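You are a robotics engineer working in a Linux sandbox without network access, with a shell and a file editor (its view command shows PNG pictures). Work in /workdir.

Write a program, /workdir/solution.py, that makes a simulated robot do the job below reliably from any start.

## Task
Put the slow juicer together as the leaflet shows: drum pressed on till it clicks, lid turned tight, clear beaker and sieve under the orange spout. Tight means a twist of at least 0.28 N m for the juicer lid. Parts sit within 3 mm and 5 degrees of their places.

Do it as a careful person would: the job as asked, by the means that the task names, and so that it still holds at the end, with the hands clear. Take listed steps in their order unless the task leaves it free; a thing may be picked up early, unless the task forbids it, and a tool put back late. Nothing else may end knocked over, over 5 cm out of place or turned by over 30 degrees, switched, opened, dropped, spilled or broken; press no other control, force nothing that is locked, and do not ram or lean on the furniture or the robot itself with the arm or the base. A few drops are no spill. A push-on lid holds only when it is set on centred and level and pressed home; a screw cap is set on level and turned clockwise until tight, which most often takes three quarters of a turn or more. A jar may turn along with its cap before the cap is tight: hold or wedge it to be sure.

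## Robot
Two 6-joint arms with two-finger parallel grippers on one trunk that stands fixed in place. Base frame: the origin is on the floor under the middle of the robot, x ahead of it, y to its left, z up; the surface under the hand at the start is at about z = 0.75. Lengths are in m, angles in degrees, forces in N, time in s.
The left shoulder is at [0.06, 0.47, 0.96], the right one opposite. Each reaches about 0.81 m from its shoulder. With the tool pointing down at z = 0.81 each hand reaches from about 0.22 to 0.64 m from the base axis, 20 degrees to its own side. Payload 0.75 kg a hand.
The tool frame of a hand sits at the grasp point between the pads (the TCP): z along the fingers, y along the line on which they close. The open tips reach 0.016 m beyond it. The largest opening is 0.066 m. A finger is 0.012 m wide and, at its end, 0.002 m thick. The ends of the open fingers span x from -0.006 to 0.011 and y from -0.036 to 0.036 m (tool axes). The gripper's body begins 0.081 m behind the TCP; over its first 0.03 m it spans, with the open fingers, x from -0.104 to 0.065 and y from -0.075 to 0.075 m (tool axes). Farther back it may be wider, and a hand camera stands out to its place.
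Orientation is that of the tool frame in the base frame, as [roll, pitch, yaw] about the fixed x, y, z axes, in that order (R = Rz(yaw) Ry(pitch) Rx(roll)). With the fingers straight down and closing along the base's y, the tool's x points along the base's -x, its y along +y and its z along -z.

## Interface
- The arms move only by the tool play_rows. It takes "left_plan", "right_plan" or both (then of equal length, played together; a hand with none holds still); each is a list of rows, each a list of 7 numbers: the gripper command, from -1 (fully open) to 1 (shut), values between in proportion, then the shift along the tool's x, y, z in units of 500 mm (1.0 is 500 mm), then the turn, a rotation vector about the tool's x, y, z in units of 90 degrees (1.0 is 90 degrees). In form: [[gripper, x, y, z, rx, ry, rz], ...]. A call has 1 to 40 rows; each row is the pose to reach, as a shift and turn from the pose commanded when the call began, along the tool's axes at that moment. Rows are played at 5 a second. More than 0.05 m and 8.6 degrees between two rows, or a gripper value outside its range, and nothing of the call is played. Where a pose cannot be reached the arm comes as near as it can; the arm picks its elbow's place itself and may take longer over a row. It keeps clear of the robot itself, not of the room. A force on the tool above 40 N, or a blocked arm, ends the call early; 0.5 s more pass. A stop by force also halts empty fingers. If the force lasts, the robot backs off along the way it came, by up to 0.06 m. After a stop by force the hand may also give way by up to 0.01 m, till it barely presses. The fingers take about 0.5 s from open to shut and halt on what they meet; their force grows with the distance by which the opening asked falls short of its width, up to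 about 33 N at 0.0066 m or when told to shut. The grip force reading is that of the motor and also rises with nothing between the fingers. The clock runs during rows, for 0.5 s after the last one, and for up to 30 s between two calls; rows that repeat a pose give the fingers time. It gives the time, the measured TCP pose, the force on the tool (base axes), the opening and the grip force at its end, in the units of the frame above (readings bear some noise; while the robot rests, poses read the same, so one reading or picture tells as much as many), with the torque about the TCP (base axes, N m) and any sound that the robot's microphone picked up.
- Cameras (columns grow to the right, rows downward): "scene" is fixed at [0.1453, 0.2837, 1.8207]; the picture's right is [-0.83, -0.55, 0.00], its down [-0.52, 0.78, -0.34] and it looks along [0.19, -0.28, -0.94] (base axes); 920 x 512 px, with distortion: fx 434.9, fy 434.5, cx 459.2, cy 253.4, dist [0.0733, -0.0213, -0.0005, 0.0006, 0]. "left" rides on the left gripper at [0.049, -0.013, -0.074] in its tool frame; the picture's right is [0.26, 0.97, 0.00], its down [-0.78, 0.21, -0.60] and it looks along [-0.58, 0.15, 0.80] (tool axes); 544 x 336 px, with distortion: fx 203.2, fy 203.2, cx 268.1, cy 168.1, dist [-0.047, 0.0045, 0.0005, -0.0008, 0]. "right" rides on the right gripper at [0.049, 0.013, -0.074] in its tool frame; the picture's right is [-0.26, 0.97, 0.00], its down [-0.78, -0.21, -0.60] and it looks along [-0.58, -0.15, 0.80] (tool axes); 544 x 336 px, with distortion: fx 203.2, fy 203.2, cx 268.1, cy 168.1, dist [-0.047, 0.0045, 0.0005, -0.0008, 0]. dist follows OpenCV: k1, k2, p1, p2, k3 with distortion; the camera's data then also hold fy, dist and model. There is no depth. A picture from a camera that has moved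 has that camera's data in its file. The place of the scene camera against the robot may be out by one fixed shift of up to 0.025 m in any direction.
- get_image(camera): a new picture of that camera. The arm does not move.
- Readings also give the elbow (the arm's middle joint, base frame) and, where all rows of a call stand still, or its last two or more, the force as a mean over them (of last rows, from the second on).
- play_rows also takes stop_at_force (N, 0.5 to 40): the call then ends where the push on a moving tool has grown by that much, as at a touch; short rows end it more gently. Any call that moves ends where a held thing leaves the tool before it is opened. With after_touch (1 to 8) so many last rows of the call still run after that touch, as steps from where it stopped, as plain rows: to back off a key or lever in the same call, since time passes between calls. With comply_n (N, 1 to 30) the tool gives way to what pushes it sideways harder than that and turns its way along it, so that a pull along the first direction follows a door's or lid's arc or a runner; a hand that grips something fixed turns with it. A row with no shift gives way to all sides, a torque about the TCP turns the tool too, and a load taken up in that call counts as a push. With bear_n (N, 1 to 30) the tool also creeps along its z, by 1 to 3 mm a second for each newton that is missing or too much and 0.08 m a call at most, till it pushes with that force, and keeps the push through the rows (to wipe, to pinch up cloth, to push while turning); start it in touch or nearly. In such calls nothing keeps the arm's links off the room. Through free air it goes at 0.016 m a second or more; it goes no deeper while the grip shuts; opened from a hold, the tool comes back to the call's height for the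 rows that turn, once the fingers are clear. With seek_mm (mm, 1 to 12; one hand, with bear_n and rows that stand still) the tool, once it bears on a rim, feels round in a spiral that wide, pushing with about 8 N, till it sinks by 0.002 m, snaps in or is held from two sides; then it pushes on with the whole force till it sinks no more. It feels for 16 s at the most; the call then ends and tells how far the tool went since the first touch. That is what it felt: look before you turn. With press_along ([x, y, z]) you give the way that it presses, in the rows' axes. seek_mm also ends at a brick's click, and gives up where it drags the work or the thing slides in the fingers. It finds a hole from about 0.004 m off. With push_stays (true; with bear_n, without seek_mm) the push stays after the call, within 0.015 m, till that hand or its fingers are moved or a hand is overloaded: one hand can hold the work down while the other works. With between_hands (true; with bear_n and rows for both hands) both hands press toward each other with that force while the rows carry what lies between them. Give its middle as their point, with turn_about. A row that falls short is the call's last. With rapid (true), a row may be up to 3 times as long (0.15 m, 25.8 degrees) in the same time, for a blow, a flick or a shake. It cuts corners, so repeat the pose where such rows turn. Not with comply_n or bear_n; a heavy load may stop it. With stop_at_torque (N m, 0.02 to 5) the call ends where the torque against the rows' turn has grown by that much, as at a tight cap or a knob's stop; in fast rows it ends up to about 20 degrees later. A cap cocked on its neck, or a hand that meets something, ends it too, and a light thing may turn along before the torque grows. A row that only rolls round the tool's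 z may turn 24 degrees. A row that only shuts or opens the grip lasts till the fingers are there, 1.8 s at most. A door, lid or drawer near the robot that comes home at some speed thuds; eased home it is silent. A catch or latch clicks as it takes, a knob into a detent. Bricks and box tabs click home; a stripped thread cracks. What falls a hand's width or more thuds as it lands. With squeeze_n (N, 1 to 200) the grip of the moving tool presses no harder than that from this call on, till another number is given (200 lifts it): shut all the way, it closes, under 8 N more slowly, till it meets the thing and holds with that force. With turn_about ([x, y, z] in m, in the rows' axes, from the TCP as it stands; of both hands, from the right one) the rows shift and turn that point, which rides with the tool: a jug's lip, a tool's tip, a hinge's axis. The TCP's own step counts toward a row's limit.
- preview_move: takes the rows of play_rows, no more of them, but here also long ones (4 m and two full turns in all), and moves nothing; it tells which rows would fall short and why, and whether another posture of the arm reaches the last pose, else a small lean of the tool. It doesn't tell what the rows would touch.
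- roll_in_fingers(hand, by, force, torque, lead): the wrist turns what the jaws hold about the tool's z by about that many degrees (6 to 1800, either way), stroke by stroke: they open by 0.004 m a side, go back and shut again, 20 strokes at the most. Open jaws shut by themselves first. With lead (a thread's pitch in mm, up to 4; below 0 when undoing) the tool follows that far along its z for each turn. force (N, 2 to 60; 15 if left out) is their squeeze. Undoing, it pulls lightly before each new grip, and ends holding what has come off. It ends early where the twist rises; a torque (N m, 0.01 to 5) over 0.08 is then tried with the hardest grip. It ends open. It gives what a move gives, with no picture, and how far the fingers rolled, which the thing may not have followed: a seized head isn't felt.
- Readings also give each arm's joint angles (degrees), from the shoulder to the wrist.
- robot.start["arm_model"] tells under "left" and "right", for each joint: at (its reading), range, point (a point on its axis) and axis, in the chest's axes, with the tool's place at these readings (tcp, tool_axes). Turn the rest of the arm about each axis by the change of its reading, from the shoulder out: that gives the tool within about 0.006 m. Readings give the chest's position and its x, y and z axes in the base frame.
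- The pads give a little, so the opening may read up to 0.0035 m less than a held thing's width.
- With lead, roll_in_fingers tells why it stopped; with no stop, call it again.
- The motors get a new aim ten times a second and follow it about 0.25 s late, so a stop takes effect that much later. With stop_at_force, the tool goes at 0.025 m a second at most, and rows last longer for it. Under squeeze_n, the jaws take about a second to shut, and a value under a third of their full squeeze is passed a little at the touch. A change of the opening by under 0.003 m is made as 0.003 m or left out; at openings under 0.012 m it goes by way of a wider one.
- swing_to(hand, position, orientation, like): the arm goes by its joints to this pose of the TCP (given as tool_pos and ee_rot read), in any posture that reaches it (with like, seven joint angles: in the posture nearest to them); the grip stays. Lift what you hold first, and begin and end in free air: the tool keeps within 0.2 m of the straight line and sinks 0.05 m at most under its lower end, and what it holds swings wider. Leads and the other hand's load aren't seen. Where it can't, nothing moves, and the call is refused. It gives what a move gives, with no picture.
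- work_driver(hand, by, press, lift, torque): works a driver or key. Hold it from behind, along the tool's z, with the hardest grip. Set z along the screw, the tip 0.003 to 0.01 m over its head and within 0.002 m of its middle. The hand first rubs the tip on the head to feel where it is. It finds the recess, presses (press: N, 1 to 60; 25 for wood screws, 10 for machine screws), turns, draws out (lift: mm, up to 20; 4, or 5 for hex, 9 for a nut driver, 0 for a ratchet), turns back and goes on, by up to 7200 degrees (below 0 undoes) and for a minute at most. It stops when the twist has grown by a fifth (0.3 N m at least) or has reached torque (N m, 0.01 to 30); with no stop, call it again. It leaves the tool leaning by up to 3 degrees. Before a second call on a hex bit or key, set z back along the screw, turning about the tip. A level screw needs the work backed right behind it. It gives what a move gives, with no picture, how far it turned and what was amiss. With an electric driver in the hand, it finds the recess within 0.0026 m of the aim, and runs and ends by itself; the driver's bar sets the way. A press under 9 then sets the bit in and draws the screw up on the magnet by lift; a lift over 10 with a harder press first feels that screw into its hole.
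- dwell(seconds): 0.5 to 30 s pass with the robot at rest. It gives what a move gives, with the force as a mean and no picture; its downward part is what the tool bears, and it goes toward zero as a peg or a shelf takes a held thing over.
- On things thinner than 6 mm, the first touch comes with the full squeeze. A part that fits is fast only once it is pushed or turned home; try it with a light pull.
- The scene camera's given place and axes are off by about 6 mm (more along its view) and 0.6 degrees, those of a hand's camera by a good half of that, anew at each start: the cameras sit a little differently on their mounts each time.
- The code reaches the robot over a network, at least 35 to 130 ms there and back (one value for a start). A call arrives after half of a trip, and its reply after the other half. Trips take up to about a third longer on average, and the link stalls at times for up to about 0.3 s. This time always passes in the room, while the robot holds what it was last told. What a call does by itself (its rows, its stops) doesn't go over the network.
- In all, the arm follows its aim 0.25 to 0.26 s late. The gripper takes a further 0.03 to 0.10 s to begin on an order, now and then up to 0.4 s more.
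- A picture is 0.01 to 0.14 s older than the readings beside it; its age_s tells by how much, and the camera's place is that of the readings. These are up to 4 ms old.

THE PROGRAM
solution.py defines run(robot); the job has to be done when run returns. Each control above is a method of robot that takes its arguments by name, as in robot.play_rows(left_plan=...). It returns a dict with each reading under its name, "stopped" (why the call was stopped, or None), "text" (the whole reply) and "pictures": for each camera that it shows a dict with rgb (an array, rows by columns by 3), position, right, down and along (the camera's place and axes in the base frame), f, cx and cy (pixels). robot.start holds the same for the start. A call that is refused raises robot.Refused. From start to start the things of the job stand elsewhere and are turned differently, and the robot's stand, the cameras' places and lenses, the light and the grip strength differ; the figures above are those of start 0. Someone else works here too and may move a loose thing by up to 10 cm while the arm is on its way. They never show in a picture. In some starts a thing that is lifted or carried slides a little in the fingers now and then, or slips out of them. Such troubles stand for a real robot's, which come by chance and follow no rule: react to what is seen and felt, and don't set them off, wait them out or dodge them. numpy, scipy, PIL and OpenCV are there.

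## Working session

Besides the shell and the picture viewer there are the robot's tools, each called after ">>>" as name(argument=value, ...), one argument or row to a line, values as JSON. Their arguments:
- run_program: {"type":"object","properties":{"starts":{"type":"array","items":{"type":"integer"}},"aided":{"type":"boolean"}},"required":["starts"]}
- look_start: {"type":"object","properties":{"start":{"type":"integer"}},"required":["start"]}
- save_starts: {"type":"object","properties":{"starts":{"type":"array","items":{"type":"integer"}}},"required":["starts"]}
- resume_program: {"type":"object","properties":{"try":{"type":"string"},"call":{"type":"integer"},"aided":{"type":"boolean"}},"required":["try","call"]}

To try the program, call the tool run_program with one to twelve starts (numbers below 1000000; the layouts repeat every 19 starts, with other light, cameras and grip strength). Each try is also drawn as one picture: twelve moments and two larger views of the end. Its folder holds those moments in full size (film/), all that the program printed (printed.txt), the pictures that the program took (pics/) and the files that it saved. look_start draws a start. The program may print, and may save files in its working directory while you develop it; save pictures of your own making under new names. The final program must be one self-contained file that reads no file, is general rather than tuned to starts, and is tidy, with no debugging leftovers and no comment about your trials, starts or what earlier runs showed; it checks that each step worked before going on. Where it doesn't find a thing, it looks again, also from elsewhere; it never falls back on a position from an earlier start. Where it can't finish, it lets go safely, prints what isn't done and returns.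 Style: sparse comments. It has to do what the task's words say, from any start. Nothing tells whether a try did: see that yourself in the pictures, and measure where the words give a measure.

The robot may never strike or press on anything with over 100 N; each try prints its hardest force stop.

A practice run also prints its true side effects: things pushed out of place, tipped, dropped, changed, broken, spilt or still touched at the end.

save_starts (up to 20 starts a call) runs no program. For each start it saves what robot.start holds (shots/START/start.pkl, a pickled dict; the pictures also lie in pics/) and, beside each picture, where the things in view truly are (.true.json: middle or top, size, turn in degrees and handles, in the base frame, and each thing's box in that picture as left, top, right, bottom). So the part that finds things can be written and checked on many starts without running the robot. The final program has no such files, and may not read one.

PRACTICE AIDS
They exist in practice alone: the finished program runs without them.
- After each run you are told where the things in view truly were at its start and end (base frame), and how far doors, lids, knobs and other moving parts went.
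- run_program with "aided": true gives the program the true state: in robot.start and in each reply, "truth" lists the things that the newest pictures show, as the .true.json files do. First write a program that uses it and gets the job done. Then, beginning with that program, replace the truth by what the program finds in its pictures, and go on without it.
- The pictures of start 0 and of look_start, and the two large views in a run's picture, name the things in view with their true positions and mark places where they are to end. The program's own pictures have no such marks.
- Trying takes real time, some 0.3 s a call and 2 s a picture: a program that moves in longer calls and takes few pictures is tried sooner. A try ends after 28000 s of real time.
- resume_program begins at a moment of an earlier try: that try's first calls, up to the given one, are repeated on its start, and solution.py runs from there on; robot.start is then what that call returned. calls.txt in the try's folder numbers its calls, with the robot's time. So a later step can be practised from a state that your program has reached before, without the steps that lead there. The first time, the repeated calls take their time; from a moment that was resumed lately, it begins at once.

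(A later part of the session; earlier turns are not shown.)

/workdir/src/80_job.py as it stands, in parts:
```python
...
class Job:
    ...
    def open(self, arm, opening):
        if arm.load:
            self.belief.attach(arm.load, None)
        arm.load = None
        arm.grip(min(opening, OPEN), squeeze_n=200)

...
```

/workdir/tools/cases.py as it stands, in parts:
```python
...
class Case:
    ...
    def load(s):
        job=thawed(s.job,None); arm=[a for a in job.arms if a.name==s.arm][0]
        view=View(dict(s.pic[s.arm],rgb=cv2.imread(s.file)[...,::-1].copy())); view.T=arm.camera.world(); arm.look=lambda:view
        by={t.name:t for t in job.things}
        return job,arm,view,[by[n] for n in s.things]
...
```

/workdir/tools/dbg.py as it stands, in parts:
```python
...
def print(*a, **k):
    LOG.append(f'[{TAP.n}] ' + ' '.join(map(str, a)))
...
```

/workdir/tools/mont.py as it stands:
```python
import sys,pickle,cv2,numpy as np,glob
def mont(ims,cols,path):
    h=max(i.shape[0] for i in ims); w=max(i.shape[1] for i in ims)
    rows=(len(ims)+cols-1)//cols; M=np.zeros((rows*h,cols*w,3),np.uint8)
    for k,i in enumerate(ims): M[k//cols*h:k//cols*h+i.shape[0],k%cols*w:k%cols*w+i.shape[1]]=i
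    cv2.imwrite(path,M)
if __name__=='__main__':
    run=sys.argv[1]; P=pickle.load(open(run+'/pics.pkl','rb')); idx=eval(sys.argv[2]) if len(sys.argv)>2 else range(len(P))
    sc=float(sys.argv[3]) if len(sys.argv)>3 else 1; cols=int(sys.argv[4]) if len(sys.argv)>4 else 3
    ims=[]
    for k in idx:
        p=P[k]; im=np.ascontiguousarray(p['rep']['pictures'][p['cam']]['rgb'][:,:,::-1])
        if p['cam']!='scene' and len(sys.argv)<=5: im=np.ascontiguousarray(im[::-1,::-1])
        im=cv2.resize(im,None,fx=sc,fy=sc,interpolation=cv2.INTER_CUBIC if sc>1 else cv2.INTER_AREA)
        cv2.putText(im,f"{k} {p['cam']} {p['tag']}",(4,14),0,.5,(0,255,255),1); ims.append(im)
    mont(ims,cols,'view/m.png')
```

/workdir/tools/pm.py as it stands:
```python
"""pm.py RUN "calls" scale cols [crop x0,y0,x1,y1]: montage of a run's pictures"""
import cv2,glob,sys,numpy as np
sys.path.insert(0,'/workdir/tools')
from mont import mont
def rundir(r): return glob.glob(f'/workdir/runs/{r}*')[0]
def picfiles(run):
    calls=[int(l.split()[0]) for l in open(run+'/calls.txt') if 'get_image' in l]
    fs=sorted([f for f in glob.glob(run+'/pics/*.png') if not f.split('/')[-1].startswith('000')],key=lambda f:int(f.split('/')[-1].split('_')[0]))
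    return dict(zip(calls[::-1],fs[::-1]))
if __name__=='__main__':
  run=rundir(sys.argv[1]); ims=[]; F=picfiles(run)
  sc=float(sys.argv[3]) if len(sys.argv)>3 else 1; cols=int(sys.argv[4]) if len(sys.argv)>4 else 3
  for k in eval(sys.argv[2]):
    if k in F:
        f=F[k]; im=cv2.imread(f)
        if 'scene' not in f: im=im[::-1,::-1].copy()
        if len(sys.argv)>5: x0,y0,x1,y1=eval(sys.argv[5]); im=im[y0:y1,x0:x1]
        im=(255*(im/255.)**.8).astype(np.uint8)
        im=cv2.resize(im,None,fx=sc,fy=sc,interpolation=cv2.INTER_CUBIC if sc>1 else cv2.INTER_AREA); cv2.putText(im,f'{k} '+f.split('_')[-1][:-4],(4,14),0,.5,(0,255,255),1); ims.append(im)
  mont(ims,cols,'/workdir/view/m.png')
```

>>> run_program(
  starts=[45,46,47,48,49,50,51,52,53,54,55,56],
  aided=true,
)

```text
start 45: the program ran to its end; ended at 875 s after 481 calls; force stops 0; side effects: none; picture: runs/032_start45/film.png
truly, at the start (base frame, m): slow juicer base middle [0.547, -0.097, 0.813], turned -90.0 degrees; green wiper cage middle [0.479, 0.129, 0.781], turned -94.0 degrees; clear juice beaker middle [0.381, 0.342, 0.786], turned -94.0 degrees; froth sieve middle [0.374, 0.248, 0.769], turned -94.0 degrees; orange seal middle [0.369, 0.167, 0.759], turned -94.0 degrees; cone strainer middle [0.492, -0.423, 0.786], turned -91.0 degrees; black pulp beaker middle [0.49, -0.517, 0.786], turned -91.0 degrees; brown auger middle [0.376, -0.305, 0.788], turned -91.0 degrees; cream feed cone middle [0.38, -0.397, 0.771], turned -91.0 degrees; black pusher middle [0.379, -0.491, 0.79], turned -91.0 degrees; juicing drum middle [0.489, 0.286, 0.779], turned -94.0 degrees; juicer lid middle [0.488, -0.313, 0.796], turned -91.0 degrees; right juicer tray middle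 [0.436, -0.406, 0.756], turned -91.0 degrees; left juicer tray middle [0.432, 0.235, 0.756], turned -94.0 degrees; bar spoon middle [0.575, -0.46, 0.754], turned 88.0 degrees; blue ice cream ball middle [0.663, -0.37, 0.779], turned -10.0 degrees
truly, at the end (base frame, m): slow juicer base middle [0.401, -0.086, 0.813], turned -99.0 degrees; green wiper cage middle [0.401, -0.087, 0.883], turned -134.0 degrees; clear juice beaker middle [0.417, 0.006, 0.794], turned -114.0 degrees; froth sieve middle [0.416, 0.005, 0.819], turned -146.0 degrees; orange seal middle [0.401, -0.086, 0.86], turned -143.0 degrees; cone strainer middle [0.4, -0.087, 0.888], turned -54.0 degrees; black pulp beaker middle [0.385, -0.179, 0.794], turned -41.0 degrees; brown auger middle [0.401, -0.086, 0.9], turned -82.0 degrees; cream feed cone middle [0.4, -0.086, 0.979], turned -27.0 degrees; black pusher middle [0.4, -0.086, 0.975], turned -11.0 degrees; juicing drum middle [0.401, -0.085, 0.875], turned -98.0 degrees; juicer lid middle [0.401, -0.086, 0.932], turned 176.0 degrees; right juicer tray middle [0.436, -0.406, 0.756], turned -91.0 degrees; window handle middle [0.296, -0.849, 1.287], turned to 0.0 degrees (shut 0.0, open 90.0)
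truly, parts that move: window handle turns from 0 (shut) to 90 (open) degrees: 0 at the start, 0 to 0 on the way, 0 at the end
[340] Lid: it slipped out of the fingers.
[408] The lid is tight: 0.85 N m after 96 degrees.
[479] The juicer is put together.

start 46: the program ran to its end; ended at 811 s after 464 calls; force stops 0; side effects: none; picture: runs/032_start46/film.png
truly, at the start (base frame, m): slow juicer base middle [0.45, 0.005, 0.813], turned -90.0 degrees; green wiper cage middle [0.393, 0.227, 0.781], turned -88.0 degrees; clear juice beaker middle [0.274, 0.429, 0.786], turned -88.0 degrees; froth sieve middle [0.277, 0.335, 0.769], turned -88.0 degrees; orange seal middle [0.28, 0.253, 0.759], turned -88.0 degrees; cone strainer middle [0.401, -0.316, 0.786], turned -90.0 degrees; black pulp beaker middle [0.401, -0.41, 0.786], turned -90.0 degrees; brown auger middle [0.283, -0.2, 0.788], turned -90.0 degrees; cream feed cone middle [0.289, -0.292, 0.771], turned -90.0 degrees; black pusher middle [0.289, -0.386, 0.79], turned -90.0 degrees; juicing drum middle [0.388, 0.383, 0.779], turned -88.0 degrees; juicer lid middle [0.395, -0.206, 0.796], turned -90.0 degrees; right juicer tray middle [0.345, -0.3, 0.756], turned -90.0 degrees; bar spoon middle [0.475, -0.36, 0.754], turned 88.0 degrees; blue ice cream ball middle [0.563, -0.27, 0.779], turned -10.0 degrees; green ice cream ball middle [0.581, -0.238, 0.779], turned -50.0 degrees
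truly, at the end (base frame, m): slow juicer base middle [0.343, 0.015, 0.813], turned -89.0 degrees; green wiper cage middle [0.343, 0.015, 0.883], turned -116.0 degrees; clear juice beaker middle [0.34, 0.109, 0.794], turned -88.0 degrees; froth sieve middle [0.34, 0.108, 0.819], turned -151.0 degrees; orange seal middle [0.342, 0.015, 0.86], turned -104.0 degrees; cone strainer middle [0.343, 0.015, 0.888], turned -44.0 degrees; black pulp beaker middle [0.344, -0.08, 0.794], turned -70.0 degrees; brown auger middle [0.342, 0.015, 0.9], turned -59.0 degrees; cream feed cone middle [0.343, 0.015, 0.979], turned -42.0 degrees; black pusher middle [0.342, 0.015, 0.975], turned -100.0 degrees; juicing drum middle [0.343, 0.016, 0.875], turned -89.0 degrees; juicer lid middle [0.343, 0.015, 0.932], turned -130.0 degrees; paper straw middle [0.495, 0.63, 0.858], turned 145.0 degrees; paper straw middle [0.523, 0.581, 0.858], turned -84.0 degrees; paper straw middle [0.502, 0.636, 0.858], turned 134.0 degrees; paper straw middle [0.535, 0.585, 0.858], turned -50.0 degrees
truly, parts that move: window handle turns from 0 (shut) to 90 (open) degrees: 0 at the start, 0 to 0 on the way, 0 at the end
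[394] The lid is tight: 0.87 N m after 96 degrees.
[462] The juicer is put together.

start 47: the program ran to its end; ended at 873 s after 478 calls; force stops 0; side effects: none; picture: runs/032_start47/film.png
truly, at the start (base frame, m): slow juicer base middle [0.606, -0.046, 0.813], turned -88.0 degrees; green wiper cage middle [0.549, 0.158, 0.781], turned -90.0 degrees; clear juice beaker middle [0.437, 0.364, 0.786], turned -90.0 degrees; froth sieve middle [0.437, 0.27, 0.769], turned -90.0 degrees; orange seal middle [0.437, 0.188, 0.759], turned -90.0 degrees; cone strainer middle [0.533, -0.374, 0.786], turned -90.0 degrees; black pulp beaker middle [0.534, -0.468, 0.786], turned -90.0 degrees; brown auger middle [0.415, -0.259, 0.788], turned -90.0 degrees; cream feed cone middle [0.421, -0.351, 0.771], turned -90.0 degrees; black pusher middle [0.422, -0.445, 0.79], turned -90.0 degrees; juicing drum middle [0.549, 0.315, 0.779], turned -90.0 degrees; juicer lid middle [0.527, -0.264, 0.796], turned -90.0 degrees; right juicer tray middle [0.477, -0.359, 0.756], turned -90.0 degrees; left juicer tray middle [0.495, 0.26, 0.756], turned -90.0 degrees; bar spoon middle [0.625, -0.41, 0.754], turned 88.0 degrees; blue ice cream ball middle [0.713, -0.32, 0.779], turned -10.0 degrees
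truly, at the end (base frame, m): slow juicer base middle [0.457, -0.052, 0.813], turned -92.0 degrees; green wiper cage middle [0.457, -0.05, 0.883], turned -100.0 degrees; clear juice beaker middle [0.46, 0.043, 0.794], turned -120.0 degrees; froth sieve middle [0.46, 0.043, 0.819], turned -120.0 degrees; orange seal middle [0.456, -0.051, 0.86], turned -146.0 degrees; cone strainer middle [0.457, -0.052, 0.888], turned -59.0 degrees; black pulp beaker middle [0.453, -0.146, 0.794], turned -40.0 degrees; brown auger middle [0.456, -0.052, 0.9], turned -104.0 degrees; cream feed cone middle [0.457, -0.052, 0.979], turned -32.0 degrees; black pusher middle [0.457, -0.051, 0.975], turned -10.0 degrees; juicing drum middle [0.457, -0.051, 0.875], turned -92.0 degrees; juicer lid middle [0.457, -0.052, 0.932], turned -130.0 degrees; window handle middle [0.346, -0.799, 1.287], turned to 0.0 degrees (shut 0.0, open 90.0); right juicer tray middle [0.477, -0.359, 0.756], turned -90.0 degrees
truly, parts that move: window handle turns from 0 (shut) to 90 (open) degrees: 0 at the start, 0 to 0 on the way, 0 at the end
[408] The lid is tight: 0.82 N m after 96 degrees.
[476] The juicer is put together.

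start 48: the program ran to its end; ended at 901 s after 487 calls; force stops 0; side effects: none; picture: runs/032_start48/film.png
truly, at the start (base frame, m): slow juicer base middle [0.61, -0.048, 0.813], turned -88.0 degrees; green wiper cage middle [0.544, 0.17, 0.781], turned -87.0 degrees; clear juice beaker middle [0.422, 0.37, 0.786], turned -87.0 degrees; froth sieve middle [0.427, 0.276, 0.769], turned -87.0 degrees; orange seal middle [0.431, 0.194, 0.759], turned -87.0 degrees; cone strainer middle [0.544, -0.373, 0.786], turned -91.0 degrees; black pulp beaker middle [0.542, -0.467, 0.786], turned -91.0 degrees; brown auger middle [0.428, -0.255, 0.788], turned -91.0 degrees; cream feed cone middle [0.432, -0.347, 0.771], turned -91.0 degrees; black pusher middle [0.431, -0.441, 0.79], turned -91.0 degrees; juicing drum middle [0.537, 0.327, 0.779], turned -87.0 degrees; juicer lid middle [0.54, -0.263, 0.796], turned -91.0 degrees; left juicer tray middle [0.485, 0.269, 0.756], turned -87.0 degrees; right juicer tray middle [0.488, -0.356, 0.756], turned -91.0 degrees
truly, at the end (base frame, m): slow juicer base middle [0.44, -0.039, 0.813], turned -101.0 degrees; green wiper cage middle [0.441, -0.038, 0.883], turned -125.0 degrees; clear juice beaker middle [0.46, 0.053, 0.794], turned -174.0 degrees; froth sieve middle [0.459, 0.054, 0.819], turned -97.0 degrees; orange seal middle [0.44, -0.039, 0.86], turned -129.0 degrees; cone strainer middle [0.44, -0.039, 0.888], turned -52.0 degrees; black pulp beaker middle [0.422, -0.13, 0.794], turned -41.0 degrees; brown auger middle [0.441, -0.039, 0.9], turned -67.0 degrees; cream feed cone middle [0.44, -0.038, 0.979], turned -41.0 degrees; black pusher middle [0.441, -0.038, 0.975],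 turned -71.0 degrees; juicing drum middle [0.44, -0.038, 0.875], turned -101.0 degrees; juicer lid middle [0.44, -0.039, 0.932], turned -171.0 degrees; window handle middle [0.346, -0.799, 1.287], turned to 0.0 degrees (shut 0.0, open 90.0); right juicer tray middle [0.488, -0.356, 0.756], turned -91.0 degrees
truly, parts that move: window handle turns from 0 (shut) to 90 (open) degrees: 0 at the start, 0 to 0 on the way, 0 at the end
[25] Base: the base is not where it was; looking again.
[413] The lid is tight: 1.07 N m after 96 degrees.
[485] The juicer is put together.

start 49: the program ran to its end; ended at 820 s after 467 calls; force stops 0; side effects: none; picture: runs/032_start49/film.png
truly, at the start (base frame, m): slow juicer base middle [0.602, 0.056, 0.813], turned -92.0 degrees; green wiper cage middle [0.531, 0.266, 0.781], turned -92.0 degrees; clear juice beaker middle [0.427, 0.476, 0.786], turned -92.0 degrees; froth sieve middle [0.423, 0.382, 0.769], turned -92.0 degrees; orange seal middle [0.42, 0.3, 0.759], turned -92.0 degrees; cone strainer middle [0.539, -0.267, 0.786], turned -87.0 degrees; black pulp beaker middle [0.544, -0.361, 0.786], turned -87.0 degrees; brown auger middle [0.416, -0.157, 0.788], turned -87.0 degrees; cream feed cone middle [0.426, -0.248, 0.771], turned -87.0 degrees; black pusher middle [0.431, -0.342, 0.79], turned -87.0 degrees; juicing drum middle [0.537, 0.423, 0.779], turned -92.0 degrees; juicer lid middle [0.528, -0.157, 0.796], turned -87.0 degrees; right juicer tray middle [0.482, -0.254, 0.756], turned -87.0 degrees
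truly, at the end (base frame, m): slow juicer base middle [0.457, 0.063, 0.813], turned -89.0 degrees; green wiper cage middle [0.457, 0.063, 0.883], turned -125.0 degrees; clear juice beaker middle [0.454, 0.157, 0.794], turned -172.0 degrees; froth sieve middle [0.454, 0.157, 0.819], turned -154.0 degrees; orange seal middle [0.457, 0.063, 0.86], turned -113.0 degrees; cone strainer middle [0.457, 0.064, 0.888], turned -84.0 degrees; black pulp beaker middle [0.458, -0.031, 0.794], turned -37.0 degrees; brown auger middle [0.457, 0.063, 0.9], turned -107.0 degrees; cream feed cone middle [0.457, 0.064, 0.979], turned -53.0 degrees; black pusher middle [0.457, 0.064, 0.975], turned -57.0 degrees; juicing drum middle [0.457, 0.064, 0.875], turned -87.0 degrees; juicer lid middle [0.457, 0.063, 0.932], turned -137.0 degrees; left juicer tray middle [0.481, 0.37, 0.756], turned -92.0 degrees
truly, parts that move: window handle turns from 0 (shut) to 90 (open) degrees: 0 at the start, 0 to 0 on the way, 0 at the end
[398] The lid is tight: 1.21 N m after 96 degrees.
[465] The juicer is put together.

start 50: the program ran to its end; ended at 857 s after 481 calls; force stops 0; side effects: none; picture: runs/032_start50/film.png
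truly, at the start (base frame, m): slow juicer base middle [0.5, 0.055, 0.813], turned -90.0 degrees; green wiper cage middle [0.441, 0.268, 0.781], turned -92.0 degrees; clear juice beaker middle [0.334, 0.477, 0.786], turned -92.0 degrees; froth sieve middle [0.332, 0.383, 0.769], turned -92.0 degrees; orange seal middle [0.33, 0.301, 0.759], turned -92.0 degrees; cone strainer middle [0.436, -0.271, 0.786], turned -92.0 degrees; black pulp beaker middle [0.433, -0.365, 0.786], turned -92.0 degrees; brown auger middle [0.322, -0.152, 0.788], turned -92.0 degrees; cream feed cone middle [0.325, -0.244, 0.771], turned -92.0 degrees; black pusher middle [0.322, -0.338, 0.79], turned -92.0 degrees; juicing drum middle [0.445, 0.425, 0.779], turned -92.0 degrees; juicer lid middle [0.434, -0.161, 0.796], turned -92.0 degrees; right juicer tray middle [0.381, -0.254, 0.756], turned -92.0 degrees; left juicer tray middle [0.39, 0.371, 0.756], turned -92.0 degrees; juicer leaflet middle [0.705, 0.055, 0.883], turned -90.0 degrees; bar spoon middle [0.525, -0.31, 0.754], turned 88.0 degrees
truly, at the end (base frame, m): slow juicer base middle [0.367, 0.06, 0.813], turned -84.0 degrees; green wiper cage middle [0.367, 0.061, 0.883], turned -111.0 degrees; clear juice beaker middle [0.357, 0.154, 0.794], turned -115.0 degrees; froth sieve middle [0.357, 0.154, 0.819], turned -162.0 degrees; orange seal middle [0.367, 0.06, 0.86], turned -107.0 degrees; cone strainer middle [0.367, 0.06, 0.888], turned -40.0 degrees; black pulp beaker middle [0.376, -0.033, 0.794], turned -62.0 degrees; brown auger middle [0.367, 0.06, 0.9], turned -102.0 degrees; cream feed cone middle [0.368, 0.06, 0.979], turned -58.0 degrees; black pusher middle [0.368, 0.06, 0.975], turned -30.0 degrees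; juicing drum middle [0.367, 0.061, 0.875], turned -85.0 degrees; juicer lid middle [0.367, 0.06, 0.932], turned 179.0 degrees; left juicer tray middle [0.39, 0.371, 0.756], turned -92.0 degrees; paper straw middle [0.573, 0.631, 0.858], turned -84.0 degrees; paper straw middle [0.545, 0.68, 0.858], turned 145.0 degrees; paper straw middle [0.552, 0.686, 0.858], turned 134.0 degrees
[88] Black beaker: it is not where it was.
[410] The lid is tight: 1.20 N m after 96 degrees.
[479] The juicer is put together.

start 51: the program ran to its end; ended at 835 s after 479 calls; force stops 0; side effects: none; picture: runs/032_start51/film.png
truly, at the start (base frame, m): slow juicer base middle [0.55, 0.055, 0.813], turned -90.0 degrees; green wiper cage middle [0.499, 0.258, 0.781], turned -90.0 degrees; clear juice beaker middle [0.387, 0.464, 0.786], turned -90.0 degrees; froth sieve middle [0.387, 0.37, 0.769], turned -90.0 degrees; orange seal middle [0.387, 0.288, 0.759], turned -90.0 degrees; cone strainer middle [0.494, -0.273, 0.786], turned -87.0 degrees; black pulp beaker middle [0.498, -0.367, 0.786], turned -87.0 degrees; brown auger middle [0.371, -0.163, 0.788], turned -87.0 degrees; cream feed cone middle [0.381, -0.254, 0.771], turned -87.0 degrees; black pusher middle [0.385, -0.348, 0.79], turned -87.0 degrees; juicing drum middle [0.499, 0.415, 0.779], turned -90.0 degrees; juicer lid middle [0.483, -0.164, 0.796], turned -87.0 degrees; right juicer tray middle [0.437, -0.26, 0.756], turned -87.0 degrees; bar spoon middle [0.575, -0.31, 0.754], turned 88.0 degrees; blue ice cream ball middle [0.663, -0.22, 0.779], turned -10.0 degrees; green ice cream ball middle [0.681, -0.188, 0.779], turned -50.0 degrees
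truly, at the end (base frame, m): slow juicer base middle [0.408, 0.059, 0.813], turned -86.0 degrees; green wiper cage middle [0.408, 0.059, 0.883], turned -108.0 degrees; clear juice beaker middle [0.402, 0.152, 0.794], turned -110.0 degrees; froth sieve middle [0.402, 0.152, 0.819], turned -90.0 degrees; orange seal middle [0.408, 0.059, 0.86], turned -117.0 degrees; cone strainer middle [0.409, 0.058, 0.888], turned -28.0 degrees; black pulp beaker middle [0.415, -0.035, 0.794], turned -47.0 degrees; brown auger middle [0.408, 0.059, 0.9], turned -48.0 degrees; cream feed cone middle [0.408, 0.059, 0.979], turned -39.0 degrees; black pusher middle [0.409, 0.06, 0.975], turned -28.0 degrees; juicing drum middle [0.408, 0.06, 0.875], turned -85.0 degrees; juicer lid middle [0.408, 0.059, 0.932], turned -137.0 degrees; left juicer tray middle [0.445, 0.36, 0.756], turned -90.0 degrees
truly, parts that move: window handle turns from 0 (shut) to 90 (open) degrees: 0 at the start, 0 to 0 on the way, 0 at the end
[55] Base: the base is not where it was; looking again.
[415] The lid is tight: 1.38 N m after 96 degrees.
[477] The juicer is put together.

start 52: the program ran to its end; ended at 922 s after 505 calls; force stops 0; side effects: none; picture: runs/032_start52/film.png
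truly, at the start (base frame, m): slow juicer base middle [0.5, 0.055, 0.813], turned -90.0 degrees; green wiper cage middle [0.44, 0.293, 0.781], turned -88.0 degrees; clear juice beaker middle [0.322, 0.495, 0.786], turned -88.0 degrees; froth sieve middle [0.325, 0.401, 0.769], turned -88.0 degrees; orange seal middle [0.328, 0.319, 0.759], turned -88.0 degrees; cone strainer middle [0.438, -0.272, 0.786], turned -87.0 degrees; black pulp beaker middle [0.443, -0.366, 0.786], turned -87.0 degrees; brown auger middle [0.315, -0.162, 0.788], turned -87.0 degrees; cream feed cone middle [0.325, -0.254, 0.771], turned -87.0 degrees; black pusher middle [0.33, -0.348, 0.79], turned -87.0 degrees; juicing drum middle [0.436, 0.449, 0.779], turned -88.0 degrees; juicer lid middle [0.427, -0.163, 0.796], turned -87.0 degrees; right juicer tray middle [0.382, -0.259, 0.756], turned -87.0 degrees; bar spoon middle [0.525, -0.31, 0.754], turned 88.0 degrees; blue ice cream ball middle [0.613, -0.22, 0.779], turned -10.0 degrees; green ice cream ball middle [0.631, -0.188, 0.779], turned -50.0 degrees
truly, at the end (base frame, m): slow juicer base middle [0.35, 0.067, 0.813], turned -89.0 degrees; green wiper cage middle [0.35, 0.066, 0.883], turned -122.0 degrees; clear juice beaker middle [0.347, 0.161, 0.794], turned 172.0 degrees; froth sieve middle [0.348, 0.16, 0.819], turned -156.0 degrees; orange seal middle [0.35, 0.067, 0.86], turned -104.0 degrees; cone strainer middle [0.35, 0.066, 0.888], turned -38.0 degrees; black pulp beaker middle [0.352, -0.027, 0.794], turned -47.0 degrees; brown auger middle [0.35, 0.067, 0.9], turned -97.0 degrees; cream feed cone middle [0.35, 0.067, 0.979], turned -39.0 degrees; black pusher middle [0.35, 0.067, 0.975], turned -27.0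 degrees; juicing drum middle [0.35, 0.068, 0.875], turned -89.0 degrees; juicer lid middle [0.35, 0.067, 0.932], turned -137.0 degrees; left juicer tray middle [0.383, 0.393, 0.756], turned -88.0 degrees; paper straw middle [0.573, 0.631, 0.858], turned -84.0 degrees; paper straw middle [0.545, 0.68, 0.858], turned 145.0 degrees; right juicer tray middle [0.382, -0.259, 0.756], turned -87.0 degrees
[59] Base: the base is not where it was; looking again.
[439] The lid is tight: 0.92 N m after 96 degrees.
[503] The juicer is put together.

start 53: the program ran to its end; ended at 804 s after 462 calls; force stops 0; side effects: none; picture: runs/032_start53/film.png
truly, at the start (base frame, m): slow juicer base middle [0.55, 0.005, 0.813], turned -90.0 degrees; green wiper cage middle [0.499, 0.208, 0.781], turned -90.0 degrees; clear juice beaker middle [0.387, 0.414, 0.786], turned -90.0 degrees; froth sieve middle [0.387, 0.32, 0.769], turned -90.0 degrees; orange seal middle [0.387, 0.238, 0.759], turned -90.0 degrees; cone strainer middle [0.493, -0.333, 0.786], turned -92.0 degrees; black pulp beaker middle [0.489, -0.427, 0.786], turned -92.0 degrees; brown auger middle [0.38, -0.212, 0.788], turned -92.0 degrees; cream feed cone middle [0.382, -0.305, 0.771], turned -92.0 degrees; black pusher middle [0.378, -0.399, 0.79], turned -92.0 degrees; juicing drum middle [0.499, 0.365, 0.779], turned -90.0 degrees; juicer lid middle [0.491, -0.223, 0.796], turned -92.0 degrees; right juicer tray middle [0.437, -0.315, 0.756], turned -92.0 degrees; left juicer tray middle [0.445, 0.31, 0.756], turned -90.0 degrees; bar spoon middle [0.575, -0.36, 0.754], turned 88.0 degrees; blue ice cream ball middle [0.663, -0.27, 0.779], turned -10.0 degrees
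truly, at the end (base frame, m): slow juicer base middle [0.418, 0.003, 0.813], turned -84.0 degrees; green wiper cage middle [0.42, 0.003, 0.883], turned -111.0 degrees; clear juice beaker middle [0.408, 0.096, 0.794], turned -110.0 degrees; froth sieve middle [0.408, 0.096, 0.819], turned -95.0 degrees; orange seal middle [0.419, 0.003, 0.86], turned -101.0 degrees; cone strainer middle [0.419, 0.003, 0.888], turned -71.0 degrees; black pulp beaker middle [0.429, -0.09, 0.794], turned -43.0 degrees; brown auger middle [0.418, 0.003, 0.9], turned -83.0 degrees; cream feed cone middle [0.418, 0.003, 0.979], turned -60.0 degrees; black pusher middle [0.418, 0.003, 0.975], turned -83.0 degrees; juicing drum middle [0.418, 0.004, 0.875], turned -84.0 degrees; juicer lid middle [0.418, 0.003, 0.932], turned -142.0 degrees; right juicer tray middle [0.437, -0.315, 0.756], turned -92.0 degrees; left juicer tray middle [0.445, 0.31, 0.756], turned -90.0 degrees; paper straw middle [0.595, 0.63, 0.858], turned 145.0 degrees; paper straw middle [0.602, 0.636, 0.858], turned 134.0 degrees
truly, parts that move: window handle turns from 0 (shut) to 90 (open) degrees: 0 at the start, 0 to 0 on the way, 0 at the end
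[393] The lid is tight: 1.21 N m after 96 degrees.
[460] The juicer is put together.

start 54: the program ran to its end; ended at 856 s after 446 calls; force stops 0; side effects: none; picture: runs/032_start54/film.png
truly, at the start (base frame, m): slow juicer base middle [0.464, -0.046, 0.813], turned -93.0 degrees; green wiper cage middle [0.382, 0.158, 0.781], turned -92.0 degrees; clear juice beaker middle [0.276, 0.367, 0.786], turned -92.0 degrees; froth sieve middle [0.273, 0.273, 0.769], turned -92.0 degrees; orange seal middle [0.27, 0.191, 0.759], turned -92.0 degrees; cone strainer middle [0.389, -0.407, 0.786], turned -89.0 degrees; black pulp beaker middle [0.391, -0.501, 0.786], turned -89.0 degrees; brown auger middle [0.268, -0.294, 0.788], turned -89.0 degrees; cream feed cone middle [0.276, -0.385, 0.771], turned -89.0 degrees; black pusher middle [0.278, -0.479, 0.79], turned -89.0 degrees; juicing drum middle [0.386, 0.315, 0.779], turned -92.0 degrees; juicer lid middle [0.38, -0.297, 0.796], turned -89.0 degrees; juicer leaflet middle [0.655, -0.045, 0.883], turned -90.0 degrees; left juicer tray middle [0.331, 0.261, 0.756], turned -92.0 degrees; right juicer tray middle [0.332, -0.392, 0.756], turned -89.0 degrees; bar spoon middle [0.475, -0.41, 0.754], turned 88.0 degrees
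truly, at the end (base frame, m): slow juicer base middle [0.304, -0.067, 0.813], turned -97.0 degrees; green wiper cage middle [0.305, -0.067, 0.883], turned -116.0 degrees; clear juice beaker middle [0.315, 0.026, 0.794], turned -91.0 degrees; froth sieve middle [0.316, 0.026, 0.819], turned -72.0 degrees; orange seal middle [0.303, -0.067, 0.86], turned -142.0 degrees; cone strainer middle [0.304, -0.068, 0.888], turned -29.0 degrees; black pulp beaker middle [0.292, -0.161, 0.794], turned -59.0 degrees; brown auger middle [0.304, -0.068, 0.9], turned -49.0 degrees; cream feed cone middle [0.304, -0.067, 0.979], turned -14.0 degrees; black pusher middle [0.304, -0.067, 0.975], turned -79.0 degrees; juicing drum middle [0.304, -0.066, 0.875], turned -97.0 degrees; juicer lid middle [0.304, -0.067, 0.932], turned -119.0 degrees; paper straw middle [0.495, 0.58, 0.858], turned 145.0 degrees; paper straw middle [0.502, 0.586, 0.858], turned 134.0 degrees; paper straw middle [0.522, 0.531, 0.858], turned -84.0 degrees; right juicer tray middle [0.332, -0.392, 0.756], turned -89.0 degrees
truly, parts that move: window handle turns from 0 (shut) to 90 (open) degrees: 0 at the start, 0 to 0 on the way, 0 at the end
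[380] The lid is tight: 1.05 N m after 100 degrees.
[444] The juicer is put together.

start 55: the program ran to its end; ended at 43 s after 11 calls; force stops 0; side effects: none; picture: runs/032_start55/film.png
truly, at the start (base frame, m): slow juicer base middle [0.5, 0.055, 0.813], turned -90.0 degrees; green wiper cage middle [0.428, 0.264, 0.781], turned -92.0 degrees; clear juice beaker middle [0.325, 0.474, 0.786], turned -92.0 degrees; froth sieve middle [0.321, 0.38, 0.769], turned -92.0 degrees; orange seal middle [0.318, 0.298, 0.759], turned -92.0 degrees; cone strainer middle [0.451, -0.266, 0.786], turned -90.0 degrees; black pulp beaker middle [0.451, -0.36, 0.786], turned -90.0 degrees; brown auger middle [0.333, -0.15, 0.788], turned -90.0 degrees; cream feed cone middle [0.339, -0.242, 0.771], turned -90.0 degrees; black pusher middle [0.339, -0.336, 0.79], turned -90.0 degrees; juicing drum middle [0.435, 0.42, 0.779], turned -92.0 degrees; juicer lid middle [0.445, -0.156, 0.796], turned -90.0 degrees; right juicer tray middle [0.395, -0.25, 0.756], turned -90.0 degrees; bar spoon middle [0.525, -0.31, 0.754], turned 88.0 degrees; left juicer tray middle [0.379, 0.368, 0.756], turned -92.0 degrees; blue ice cream ball middle [0.613, -0.22, 0.779], turned -10.0 degrees
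truly, at the end (base frame, m): slow juicer base middle [0.5, 0.055, 0.813], turned -90.0 degrees; green wiper cage middle [0.428, 0.264, 0.781], turned -92.0 degrees; clear juice beaker middle [0.325, 0.474, 0.786], turned -92.0 degrees; froth sieve middle [0.321, 0.38, 0.769], turned -92.0 degrees; orange seal middle [0.318, 0.298, 0.759], turned -92.0 degrees; cone strainer middle [0.451, -0.266, 0.786], turned -90.0 degrees; black pulp beaker middle [0.451, -0.36, 0.786], turned -90.0 degrees; brown auger middle [0.333, -0.15, 0.788], turned -90.0 degrees; cream feed cone middle [0.339, -0.242, 0.771], turned -90.0 degrees; black pusher middle [0.339, -0.336, 0.79], turned -90.0 degrees; juicing drum middle [0.435, 0.42, 0.779], turned -92.0 degrees; juicer lid middle [0.445, -0.156, 0.796], turned -90.0 degrees; left juicer tray middle [0.379, 0.368, 0.756], turned -92.0 degrees; paper straw middle [0.573, 0.631, 0.858], turned -84.0 degrees; paper straw middle [0.545, 0.68, 0.858], turned 145.0 degrees; paper straw middle [0.552, 0.686, 0.858], turned 134.0 degrees
[9] Stopped: the base and the trays were not found. Not fitted: clear beaker, black beaker, sieve, drum, seal, cage, strainer, auger, lid, feed cone, pusher.

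start 56: the program ran to its end; ended at 839 s after 466 calls; force stops 0; side effects: none; picture: runs/032_start56/film.png
truly, at the start (base frame, m): slow juicer base middle [0.5, 0.055, 0.813], turned -90.0 degrees; green wiper cage middle [0.427, 0.282, 0.781], turned -91.0 degrees; clear juice beaker middle [0.319, 0.49, 0.786], turned -91.0 degrees; froth sieve middle [0.317, 0.396, 0.769], turned -91.0 degrees; orange seal middle [0.316, 0.314, 0.759], turned -91.0 degrees; cone strainer middle [0.442, -0.282, 0.786], turned -91.0 degrees; black pulp beaker middle [0.441, -0.376, 0.786], turned -91.0 degrees; brown auger middle [0.326, -0.165, 0.788], turned -91.0 degrees; cream feed cone middle [0.331, -0.257, 0.771], turned -91.0 degrees; black pusher middle [0.329, -0.351, 0.79], turned -91.0 degrees; juicing drum middle [0.43, 0.439, 0.779], turned -91.0 degrees; juicer lid middle [0.438, -0.172, 0.796], turned -91.0 degrees; right juicer tray middle [0.386, -0.266, 0.756], turned -91.0 degrees; bar spoon middle [0.525, -0.31, 0.754], turned 88.0 degrees; blue ice cream ball middle [0.613, -0.22, 0.779], turned -10.0 degrees; green ice cream ball middle [0.631, -0.188, 0.779], turned -50.0 degrees
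truly, at the end (base frame, m): slow juicer base middle [0.349, 0.062, 0.813], turned -85.0 degrees; green wiper cage middle [0.348, 0.063, 0.883], turned -114.0 degrees; clear juice beaker middle [0.34, 0.155, 0.794], turned -111.0 degrees; froth sieve middle [0.34, 0.155, 0.819], turned -162.0 degrees; orange seal middle [0.348, 0.062, 0.86], turned -101.0 degrees; cone strainer middle [0.349, 0.062, 0.888], turned -41.0 degrees; black pulp beaker middle [0.357, -0.031, 0.794], turned -30.0 degrees; brown auger middle [0.348, 0.062, 0.9], turned -60.0 degrees; cream feed cone middle [0.349, 0.063, 0.979], turned -49.0 degrees; black pusher middle [0.349, 0.063, 0.975], turned -31.0 degrees; juicing drum middle [0.348, 0.063, 0.875], turned -85.0 degrees; juicer lid middle [0.349, 0.062, 0.932], turned 179.0 degrees; left juicer tray middle [0.375, 0.385, 0.756], turned -91.0 degrees; paper straw middle [0.573, 0.631, 0.858], turned -84.0 degrees; paper straw middle [0.545, 0.68, 0.858], turned 145.0 degrees; right juicer tray middle [0.386, -0.266, 0.756], turned -91.0 degrees
[395] The lid is tight: 1.04 N m after 96 degrees.
[464] The juicer is put together.
```

```bash
cd /workdir; ls runs/032_start55 runs/032_start55/pics; cat runs/032_start55/log.txt | cut -c1-200; cat tools/core.py; cat tools/s3.py | head -60
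```

```text
runs/032_start55:
calls.txt
cases.pkl
film
film.png
log.txt
pics
printed.txt
solution.py
tape.pkl

runs/032_start55/pics:
000_left.json
000_left.png
000_right.json
000_right.png
000_scene.json
000_scene.png
003_scene.json
003_scene.png
007_scene.json
007_scene.png
011_scene.json
011_scene.png
[9] Stopped: the base and the trays were not found. Not fitted: clear beaker, black beaker, sieve, drum, seal, cage, strainer, auger, lid, feed cone, pusher.
[9]   recovered
"""dev helpers on top of src/*.py"""
import glob, pickle, sys, json
sys.path.insert(0,'/workdir/tools')
for _f in sorted(glob.glob('/workdir/src/*.py')): exec(compile(open(_f).read(),_f,'exec'))
import base as B0
from mont import mont
from scipy.optimize import least_squares
np.set_printoptions(precision=3, suppress=True, linewidth=200)
SHAPES={'slow juicer base':BASE,'green wiper cage':CAGE,'clear juice beaker':CLEAR,'froth sieve':SIEVE,'orange seal':SEAL,'cone strainer':STRAINER,'black pulp beaker':BLACK,'brown auger':AUGER,'cream feed cone':CONE,'black pusher':PUSHER,'juicing drum':DRUM,'juicer lid':LID,'left juicer tray':TRAY,'right juicer tray':TRAY}
SHORT=dict(zip(SHAPES,'base cage clear sieve seal strainer black auger cone pusher drum lid ltray rtray'.split()))
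SH={SHORT[k]:v for k,v in SHAPES.items()}
def nmount(side):
    sg=-1 if side=='left' else 1
    return pose([.0486,sg*.0129,-.075],Rotation.from_euler('ZXZ',[-90+sg*14.84,36.645,180],degrees=True).as_matrix())
def true_pose(t):
    R=turn('z',t['yaw']+90); p=np.array([*t['centre'][:2],t['foot_top_z'][0]])
    if t['name']=='juicing drum': p=p-R@[0,0,0]
    return pose(p,R)
def true_poses(things): return {SHORT[t['name']]:true_pose(t) for t in things if t['name'] in SHORT}
def load(run):
    out=[]
    for p in pickle.load(open(f'/workdir/runs/{run}/pics.pkl','rb')):
        v=View(p['rep']['pictures'][p['cam']]); v.side=p['cam']; v.tag=p['tag']; v.truth=p['rep'].get('truth'); v.width=p.get('width',.0659)
        if v.side!='scene':
            T=v.told@inv(nmount(v.side)); v.q=B0.ik(v.side,T[:3,3],T[:3,:3])
        out.append(v)
    return out
def fingers(hand,w): return [(FINGERS[s],hand@pose([0,s*w/2,0])) for s in (1,-1)]
COLS=[(0,0,255),(0,255,255),(255,0,255),(255,255,0),(0,255,0),(255,128,0)]
def draw(view,items,scene,sc=3,box=None,gamma=.7,size=None,dots=True,mask=None,r=6):
    im=(255*(view.rgb[:,:,::-1]/255.)**gamma).astype(np.uint8); H,W=im.shape[:2]
    if mask is not None: im[mask]=im[mask]*.6+np.array([0,0,100])
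    pts=[view.trace(sh,T,scene,2) for sh,T in items]
    if box is None: box=(0,0,W,H)
    elif isinstance(box,str):
        uv=pts[0][2]; c=(uv.min(0)+uv.max(0))/2 if len(uv) else np.array([W/2,H/2]); b=int(min(H,np.ptp(uv,axis=0).max()+30)) if len(uv) else H
        x0=int(np.clip(c[0]-b/2,0,W-b)); y0=int(np.clip(c[1]-b/2,0,H-b)); box=(x0,y0,x0+b,y0+b); sc=size/b
    im=cv2.resize(im[box[1]:box[3],box[0]:box[2]],None,fx=sc,fy=sc,interpolation=cv2.INTER_CUBIC)
    if dots:
      for i,X,uv,n,K,G in pts:
        for p,g in zip(uv,G):
            cv2.circle(im,tuple(np.round(((p-box[:2]+.5)*sc-.5)*8).astype(int)),r,COLS[g%6],-1,cv2.LINE_AA,3)
    return im if getattr(view,'side','')=='scene' else np.ascontiguousarray(im[::-1,::-1])
def pick(at,w,pred,sig):
    s=w*np.exp(-.5*((at-pred[:,None])/sig)**2); k=s.argmax(1); j=np.arange(len(k)); return at[j,k],s[j,k]
def rays(view,stepx=1):
    H,W=view.rgb.shape[:2]; g=np.stack(np.meshgrid(np.arange(0,W,stepx),np.arange(0,H,stepx)),-1).reshape(-1,1,2).astype(np.float32)
    K=np.array([[view.focus[0],0,view.centre[0]],[0,view.focus[1],view.centre[1]],[0,0,1]])
    u=cv2.undistortPoints(g,K,np.array(view.distortion,float))[:,0]; return np.c_[u,np.ones(len(u))]
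from s2 import *
import time, types
PA={'black':[patch('black',18,50)],'seal':[patch('orange',13.5,7)],'cage':[patch('green',36,50)],'auger':[patch('brown',10,32)],'cone':[patch('cream',25,22)],'pusher':[patch('dark',9,40)],'strainer':[patch('dark',31,60)],'sieve':[patch('steel',26,24)],'clear':[patch('glass',18,40)],'lid':[patch('glass',30,25)],'drum':[patch('dark',6,10,(0,-62)),patch('orange',2,9,(0,81)),patch('glass',28,25)],'base':[patch('ivory',25,85),patch('dark',20,11,(0,105)),patch('dark',20,11,(0,-105))]}
TH={k:types.SimpleNamespace(shape=SH[k],patches=v) for k,v in PA.items()}
if __name__=='__main__':
 for r in sorted(glob.glob('/workdir/runs/017_*'))[int(sys.argv[1]):int(sys.argv[2])]:
    s,views,P=survey(r); t0=time.time(); c=Chart(s); T=trays_in(c)
    print(r[-2:],'trays',[((t[:2,3]-P[k][:2,3])*1000).round().tolist()+[round(bearing(t[:3,0])-bearing(P[k][:3,0]),1)] for t,k in zip(T,('ltray','rtray')) if k in P],len(T),end=' ')
    C=candidates([c],TH['base'],grid((.3,-.25),(.75,.25),TABLE,.004),[turn('z',a) for a in range(-30,31,3)])
    print('base',[(round(sc,2),((t[:2,3]-P['base'][:2,3])*1000).round().tolist(),round(bearing(t[:3,0]))) for sc,t in C[:2]],'%.1fs'%(time.time()-t0))
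    for side in ('left','right'):
        ch=[Chart(v,v.bodies) for v in views if v.side==side]
        if not ch: continue
        t0=time.time(); tr=P[side[0]+'tray'][:3,3]; line_=[]
        for k,th in TH.items():
            if k=='base': continue
            C=candidates(ch,th,grid(tr[:2]-(.11,.155),tr[:2]+(.11,.155),.754),[turn('z',a) for a in range(0,360,6)] if k=='drum' else [np.eye(3)])
            good=[(sc,norm(t[:2,3]-P[k][:2,3])) for sc,t in C if norm(t[:2,3]-P[k][:2,3])<.01]; bad=[(sc,t) for sc,t in C if norm(t[:2,3]-P[k][:2,3])>=.01]
            line_.append(k+(' %.2f(%.0f)'%(good[0][0],good[0][1]*1000) if good else '')+(' /%.2f@%s'%(bad[0][0],min(P,key=lambda j:norm(P[j][:2,3]-bad[0][1][:2,3]))[:4]) if bad else ''))
        print('   ',side,'%.1fs'%(time.time()-t0),'; '.join(line_))
```

View /workdir/runs/032_start55/pics/003_scene.png

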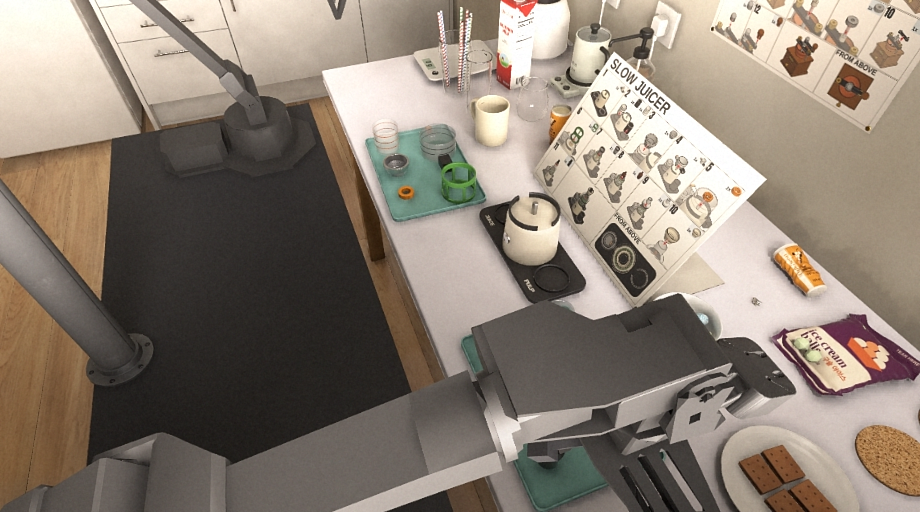

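```bash
cd /workdir; ls shots | head -50; ls runs/*/pics/00[3]_scene.png | wc -l; cat runs/032_start55/pics/003_scene.json; cat tools/cases.py
```

```text
0
1
10
11
12
13
14
15
16
17
18
2
3
4
5
6
7
8
9
47
{"position": [0.1188, -0.588, 1.5486], "right": [0.9349, -0.3549, 0.0], "down": [-0.2615, -0.6888, -0.6761], "along": [0.2399, 0.6321, -0.7368], "f": 541.8, "cx": 459.2, "cy": 253.4, "fy": 541.3, "dist": [0.0733, -0.0213, -0.0005, 0.0006, 0], "model": "radial", "age_s": 0.031}"""load see() cases with the current src"""
import glob,pickle,sys,cv2,os
os.environ.setdefault('OMP_NUM_THREADS','1')
sys.path.insert(0,'/workdir/tools')
from pm import picfiles
G={'__name__':'sol'}
exec(''.join(open(f).read() for f in sorted(glob.glob('/workdir/src/*.py'))),G)
_d=open('/workdir/tools/dbg.py').read()
exec('import pickle,zlib\n'+_d[_d.index('def mm('):_d.index('def checkpoint')],G)
globals().update({k:v for k,v in G.items() if not k.startswith('__')})
np.set_printoptions(precision=2,suppress=True,linewidth=200)
class Case:
    def __init__(s,d,c,pics,F): s.__dict__.update(c); s.d=d; s.tag=d.split('start')[-1]; s.pic=pics; s.file=F
    def load(s):
        job=thawed(s.job,None); arm=[a for a in job.arms if a.name==s.arm][0]
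        view=View(dict(s.pic[s.arm],rgb=cv2.imread(s.file)[...,::-1].copy())); view.T=arm.camera.world(); arm.look=lambda:view
        by={t.name:t for t in job.things}
        return job,arm,view,[by[n] for n in s.things]
def cases(pat,who=None,first=None):
    for f in sorted(glob.glob(f'/workdir/runs/{pat}*/cases.pkl')):
        d=os.path.dirname(f); _,n0,calls,_=pickle.load(open(d+'/tape.pkl','rb')); F=picfiles(d)
        for c in pickle.load(open(f,'rb')):
            if (who is None or c['who'] in who) and (first is None or c['things'][0] in first): yield Case(d,c,calls[c['n']-1-n0][3],F[c['n']])
def draw(view,job,things,scale=2.5,crop=None):
    im=cv2.resize((255*(view.rgb[...,::-1]/255.)**.8).astype(np.uint8),None,fx=scale,fy=scale,interpolation=cv2.INTER_CUBIC); B=job.belief.bodies()
    for k,t in enumerate(things):
        for p in view.trace(t.shape,t.world(),B)[2]: cv2.circle(im,tuple(((p+.5)*scale-.5).round().astype(int)),1,[(0,0,255),(0,255,255),(255,0,0),(255,0,255)][min(k,1)],-1)
    if crop:
        c=(view.project(apply(things[0].world(),things[0].shape.middle))*scale).astype(int); h=int(crop*scale)
        im=cv2.copyMakeBorder(im,h,h,h,h,0)[c[1]:c[1]+2*h,c[0]:c[0]+2*h]
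    return im[::-1,::-1].copy()
```

```bash
cd /workdir; python3 - <<'EOF'
import cv2,glob,json,numpy as np
ims=[cv2.imread(f'runs/032_start55/pics/{n}_scene.png') for n in ('000','007','011')]
cv2.imwrite('view/m.png',cv2.resize(np.vstack(ims),None,fx=.7,fy=.7,interpolation=cv2.INTER_AREA))
seen={}
for f in glob.glob('runs/*/pics/000_scene.json')+glob.glob('shots/*/pics/000_scene.json'):
    j=json.load(open(f)); k=int(f.split('/')[1].split('start')[-1]); seen[k]=(j['position'],j['f'])
for k in sorted(seen): print(k,np.round(seen[k][0],2).tolist(),round(seen[k][1]),end=' | ')
EOF
```

```text
0 [0.15, 0.28, 1.82] 435 | 1 [0.23, 0.25, 1.81] 437 | 2 [-0.07, -0.67, 1.92] 683 | 3 [0.09, 0.25, 1.78] 460 | 4 [-0.01, -0.05, 1.79] 682 | 5 [0.2, 0.1, 1.83] 494 | 6 [0.21, 0.21, 1.79] 435 | 7 [0.11, 0.04, 1.81] 617 | 8 [0.06, -0.18, 1.81] 480 | 9 [0.27, 0.18, 1.81] 455 | 10 [0.12, 0.29, 2.12] 626 | 11 [0.27, 0.03, 1.84] 683 | 12 [0.03, -0.12, 1.78] 506 | 13 [0.2, 0.13, 1.83] 508 | 14 [-0.0, 0.83, 1.91] 634 | 15 [0.19, -0.12, 1.83] 506 | 16 [-0.06, 0.79, 1.83] 660 | 17 [0.03, 0.74, 1.96] 610 | 18 [0.12, 0.2, 1.84] 408 | 19 [0.01, -0.01, 2.18] 683 | 20 [0.26, -0.11, 1.83] 452 | 21 [0.05, -0.08, 2.17] 683 | 22 [0.0, 0.37, 2.1] 674 | 23 [-0.01, 0.3, 2.13] 679 | 24 [0.16, 0.1, 1.82] 618 | 25 [0.27, 0.1, 1.83] 459 | 26 [0.04, 0.12, 2.15] 636 | 27 [0.12, -0.01, 1.85] 654 | 28 [0.06, 0.28, 2.1] 683 | 29 [0.19, 0.09, 1.82] 500 | 30 [0.26, 0.04, 1.84] 683 | 31 [0.13, 0.19, 1.82] 507 | 32 [0.2, 0.14, 1.83] 489 | 33 [-0.07, -0.02, 2.15] 683 | 34 [-0.41, 0.82, 2.14] 683 | 35 [-0.02, -0.11, 1.82] 683 | 36 [0.17, 0.37, 1.79] 413 | 37 [0.14, 0.15, 1.84] 487 | 38 [0.06, 0.36, 2.15] 617 | 39 [0.27, 0.04, 1.85] 547 | 40 [-0.41, 1.03, 1.99] 683 | 41 [0.02, 0.27, 2.13] 682 | 42 [0.17, 0.28, 1.81] 436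 | 43 [0.15, 0.27, 1.78] 448 | 44 [0.26, -0.24, 1.82] 513 | 45 [0.18, -0.05, 1.84] 677 | 46 [-0.02, -0.12, 1.8] 535 | 47 [0.1, 0.05, 2.15] 683 | 48 [-0.12, 0.74, 1.76] 683 | 49 [0.21, 0.25, 1.81] 454 | 50 [0.13, 0.3, 1.8] 452 | 51 [0.1, 0.21, 1.79] 543 | 52 [-0.13, 0.64, 1.98] 678 | 53 [0.2, 0.1, 1.83] 420 | 54 [-0.16, 0.62, 1.92] 661 | 55 [0.12, -0.59, 1.55] 542 | 56 [-0.03, 0.04, 1.8] 673 | 
```

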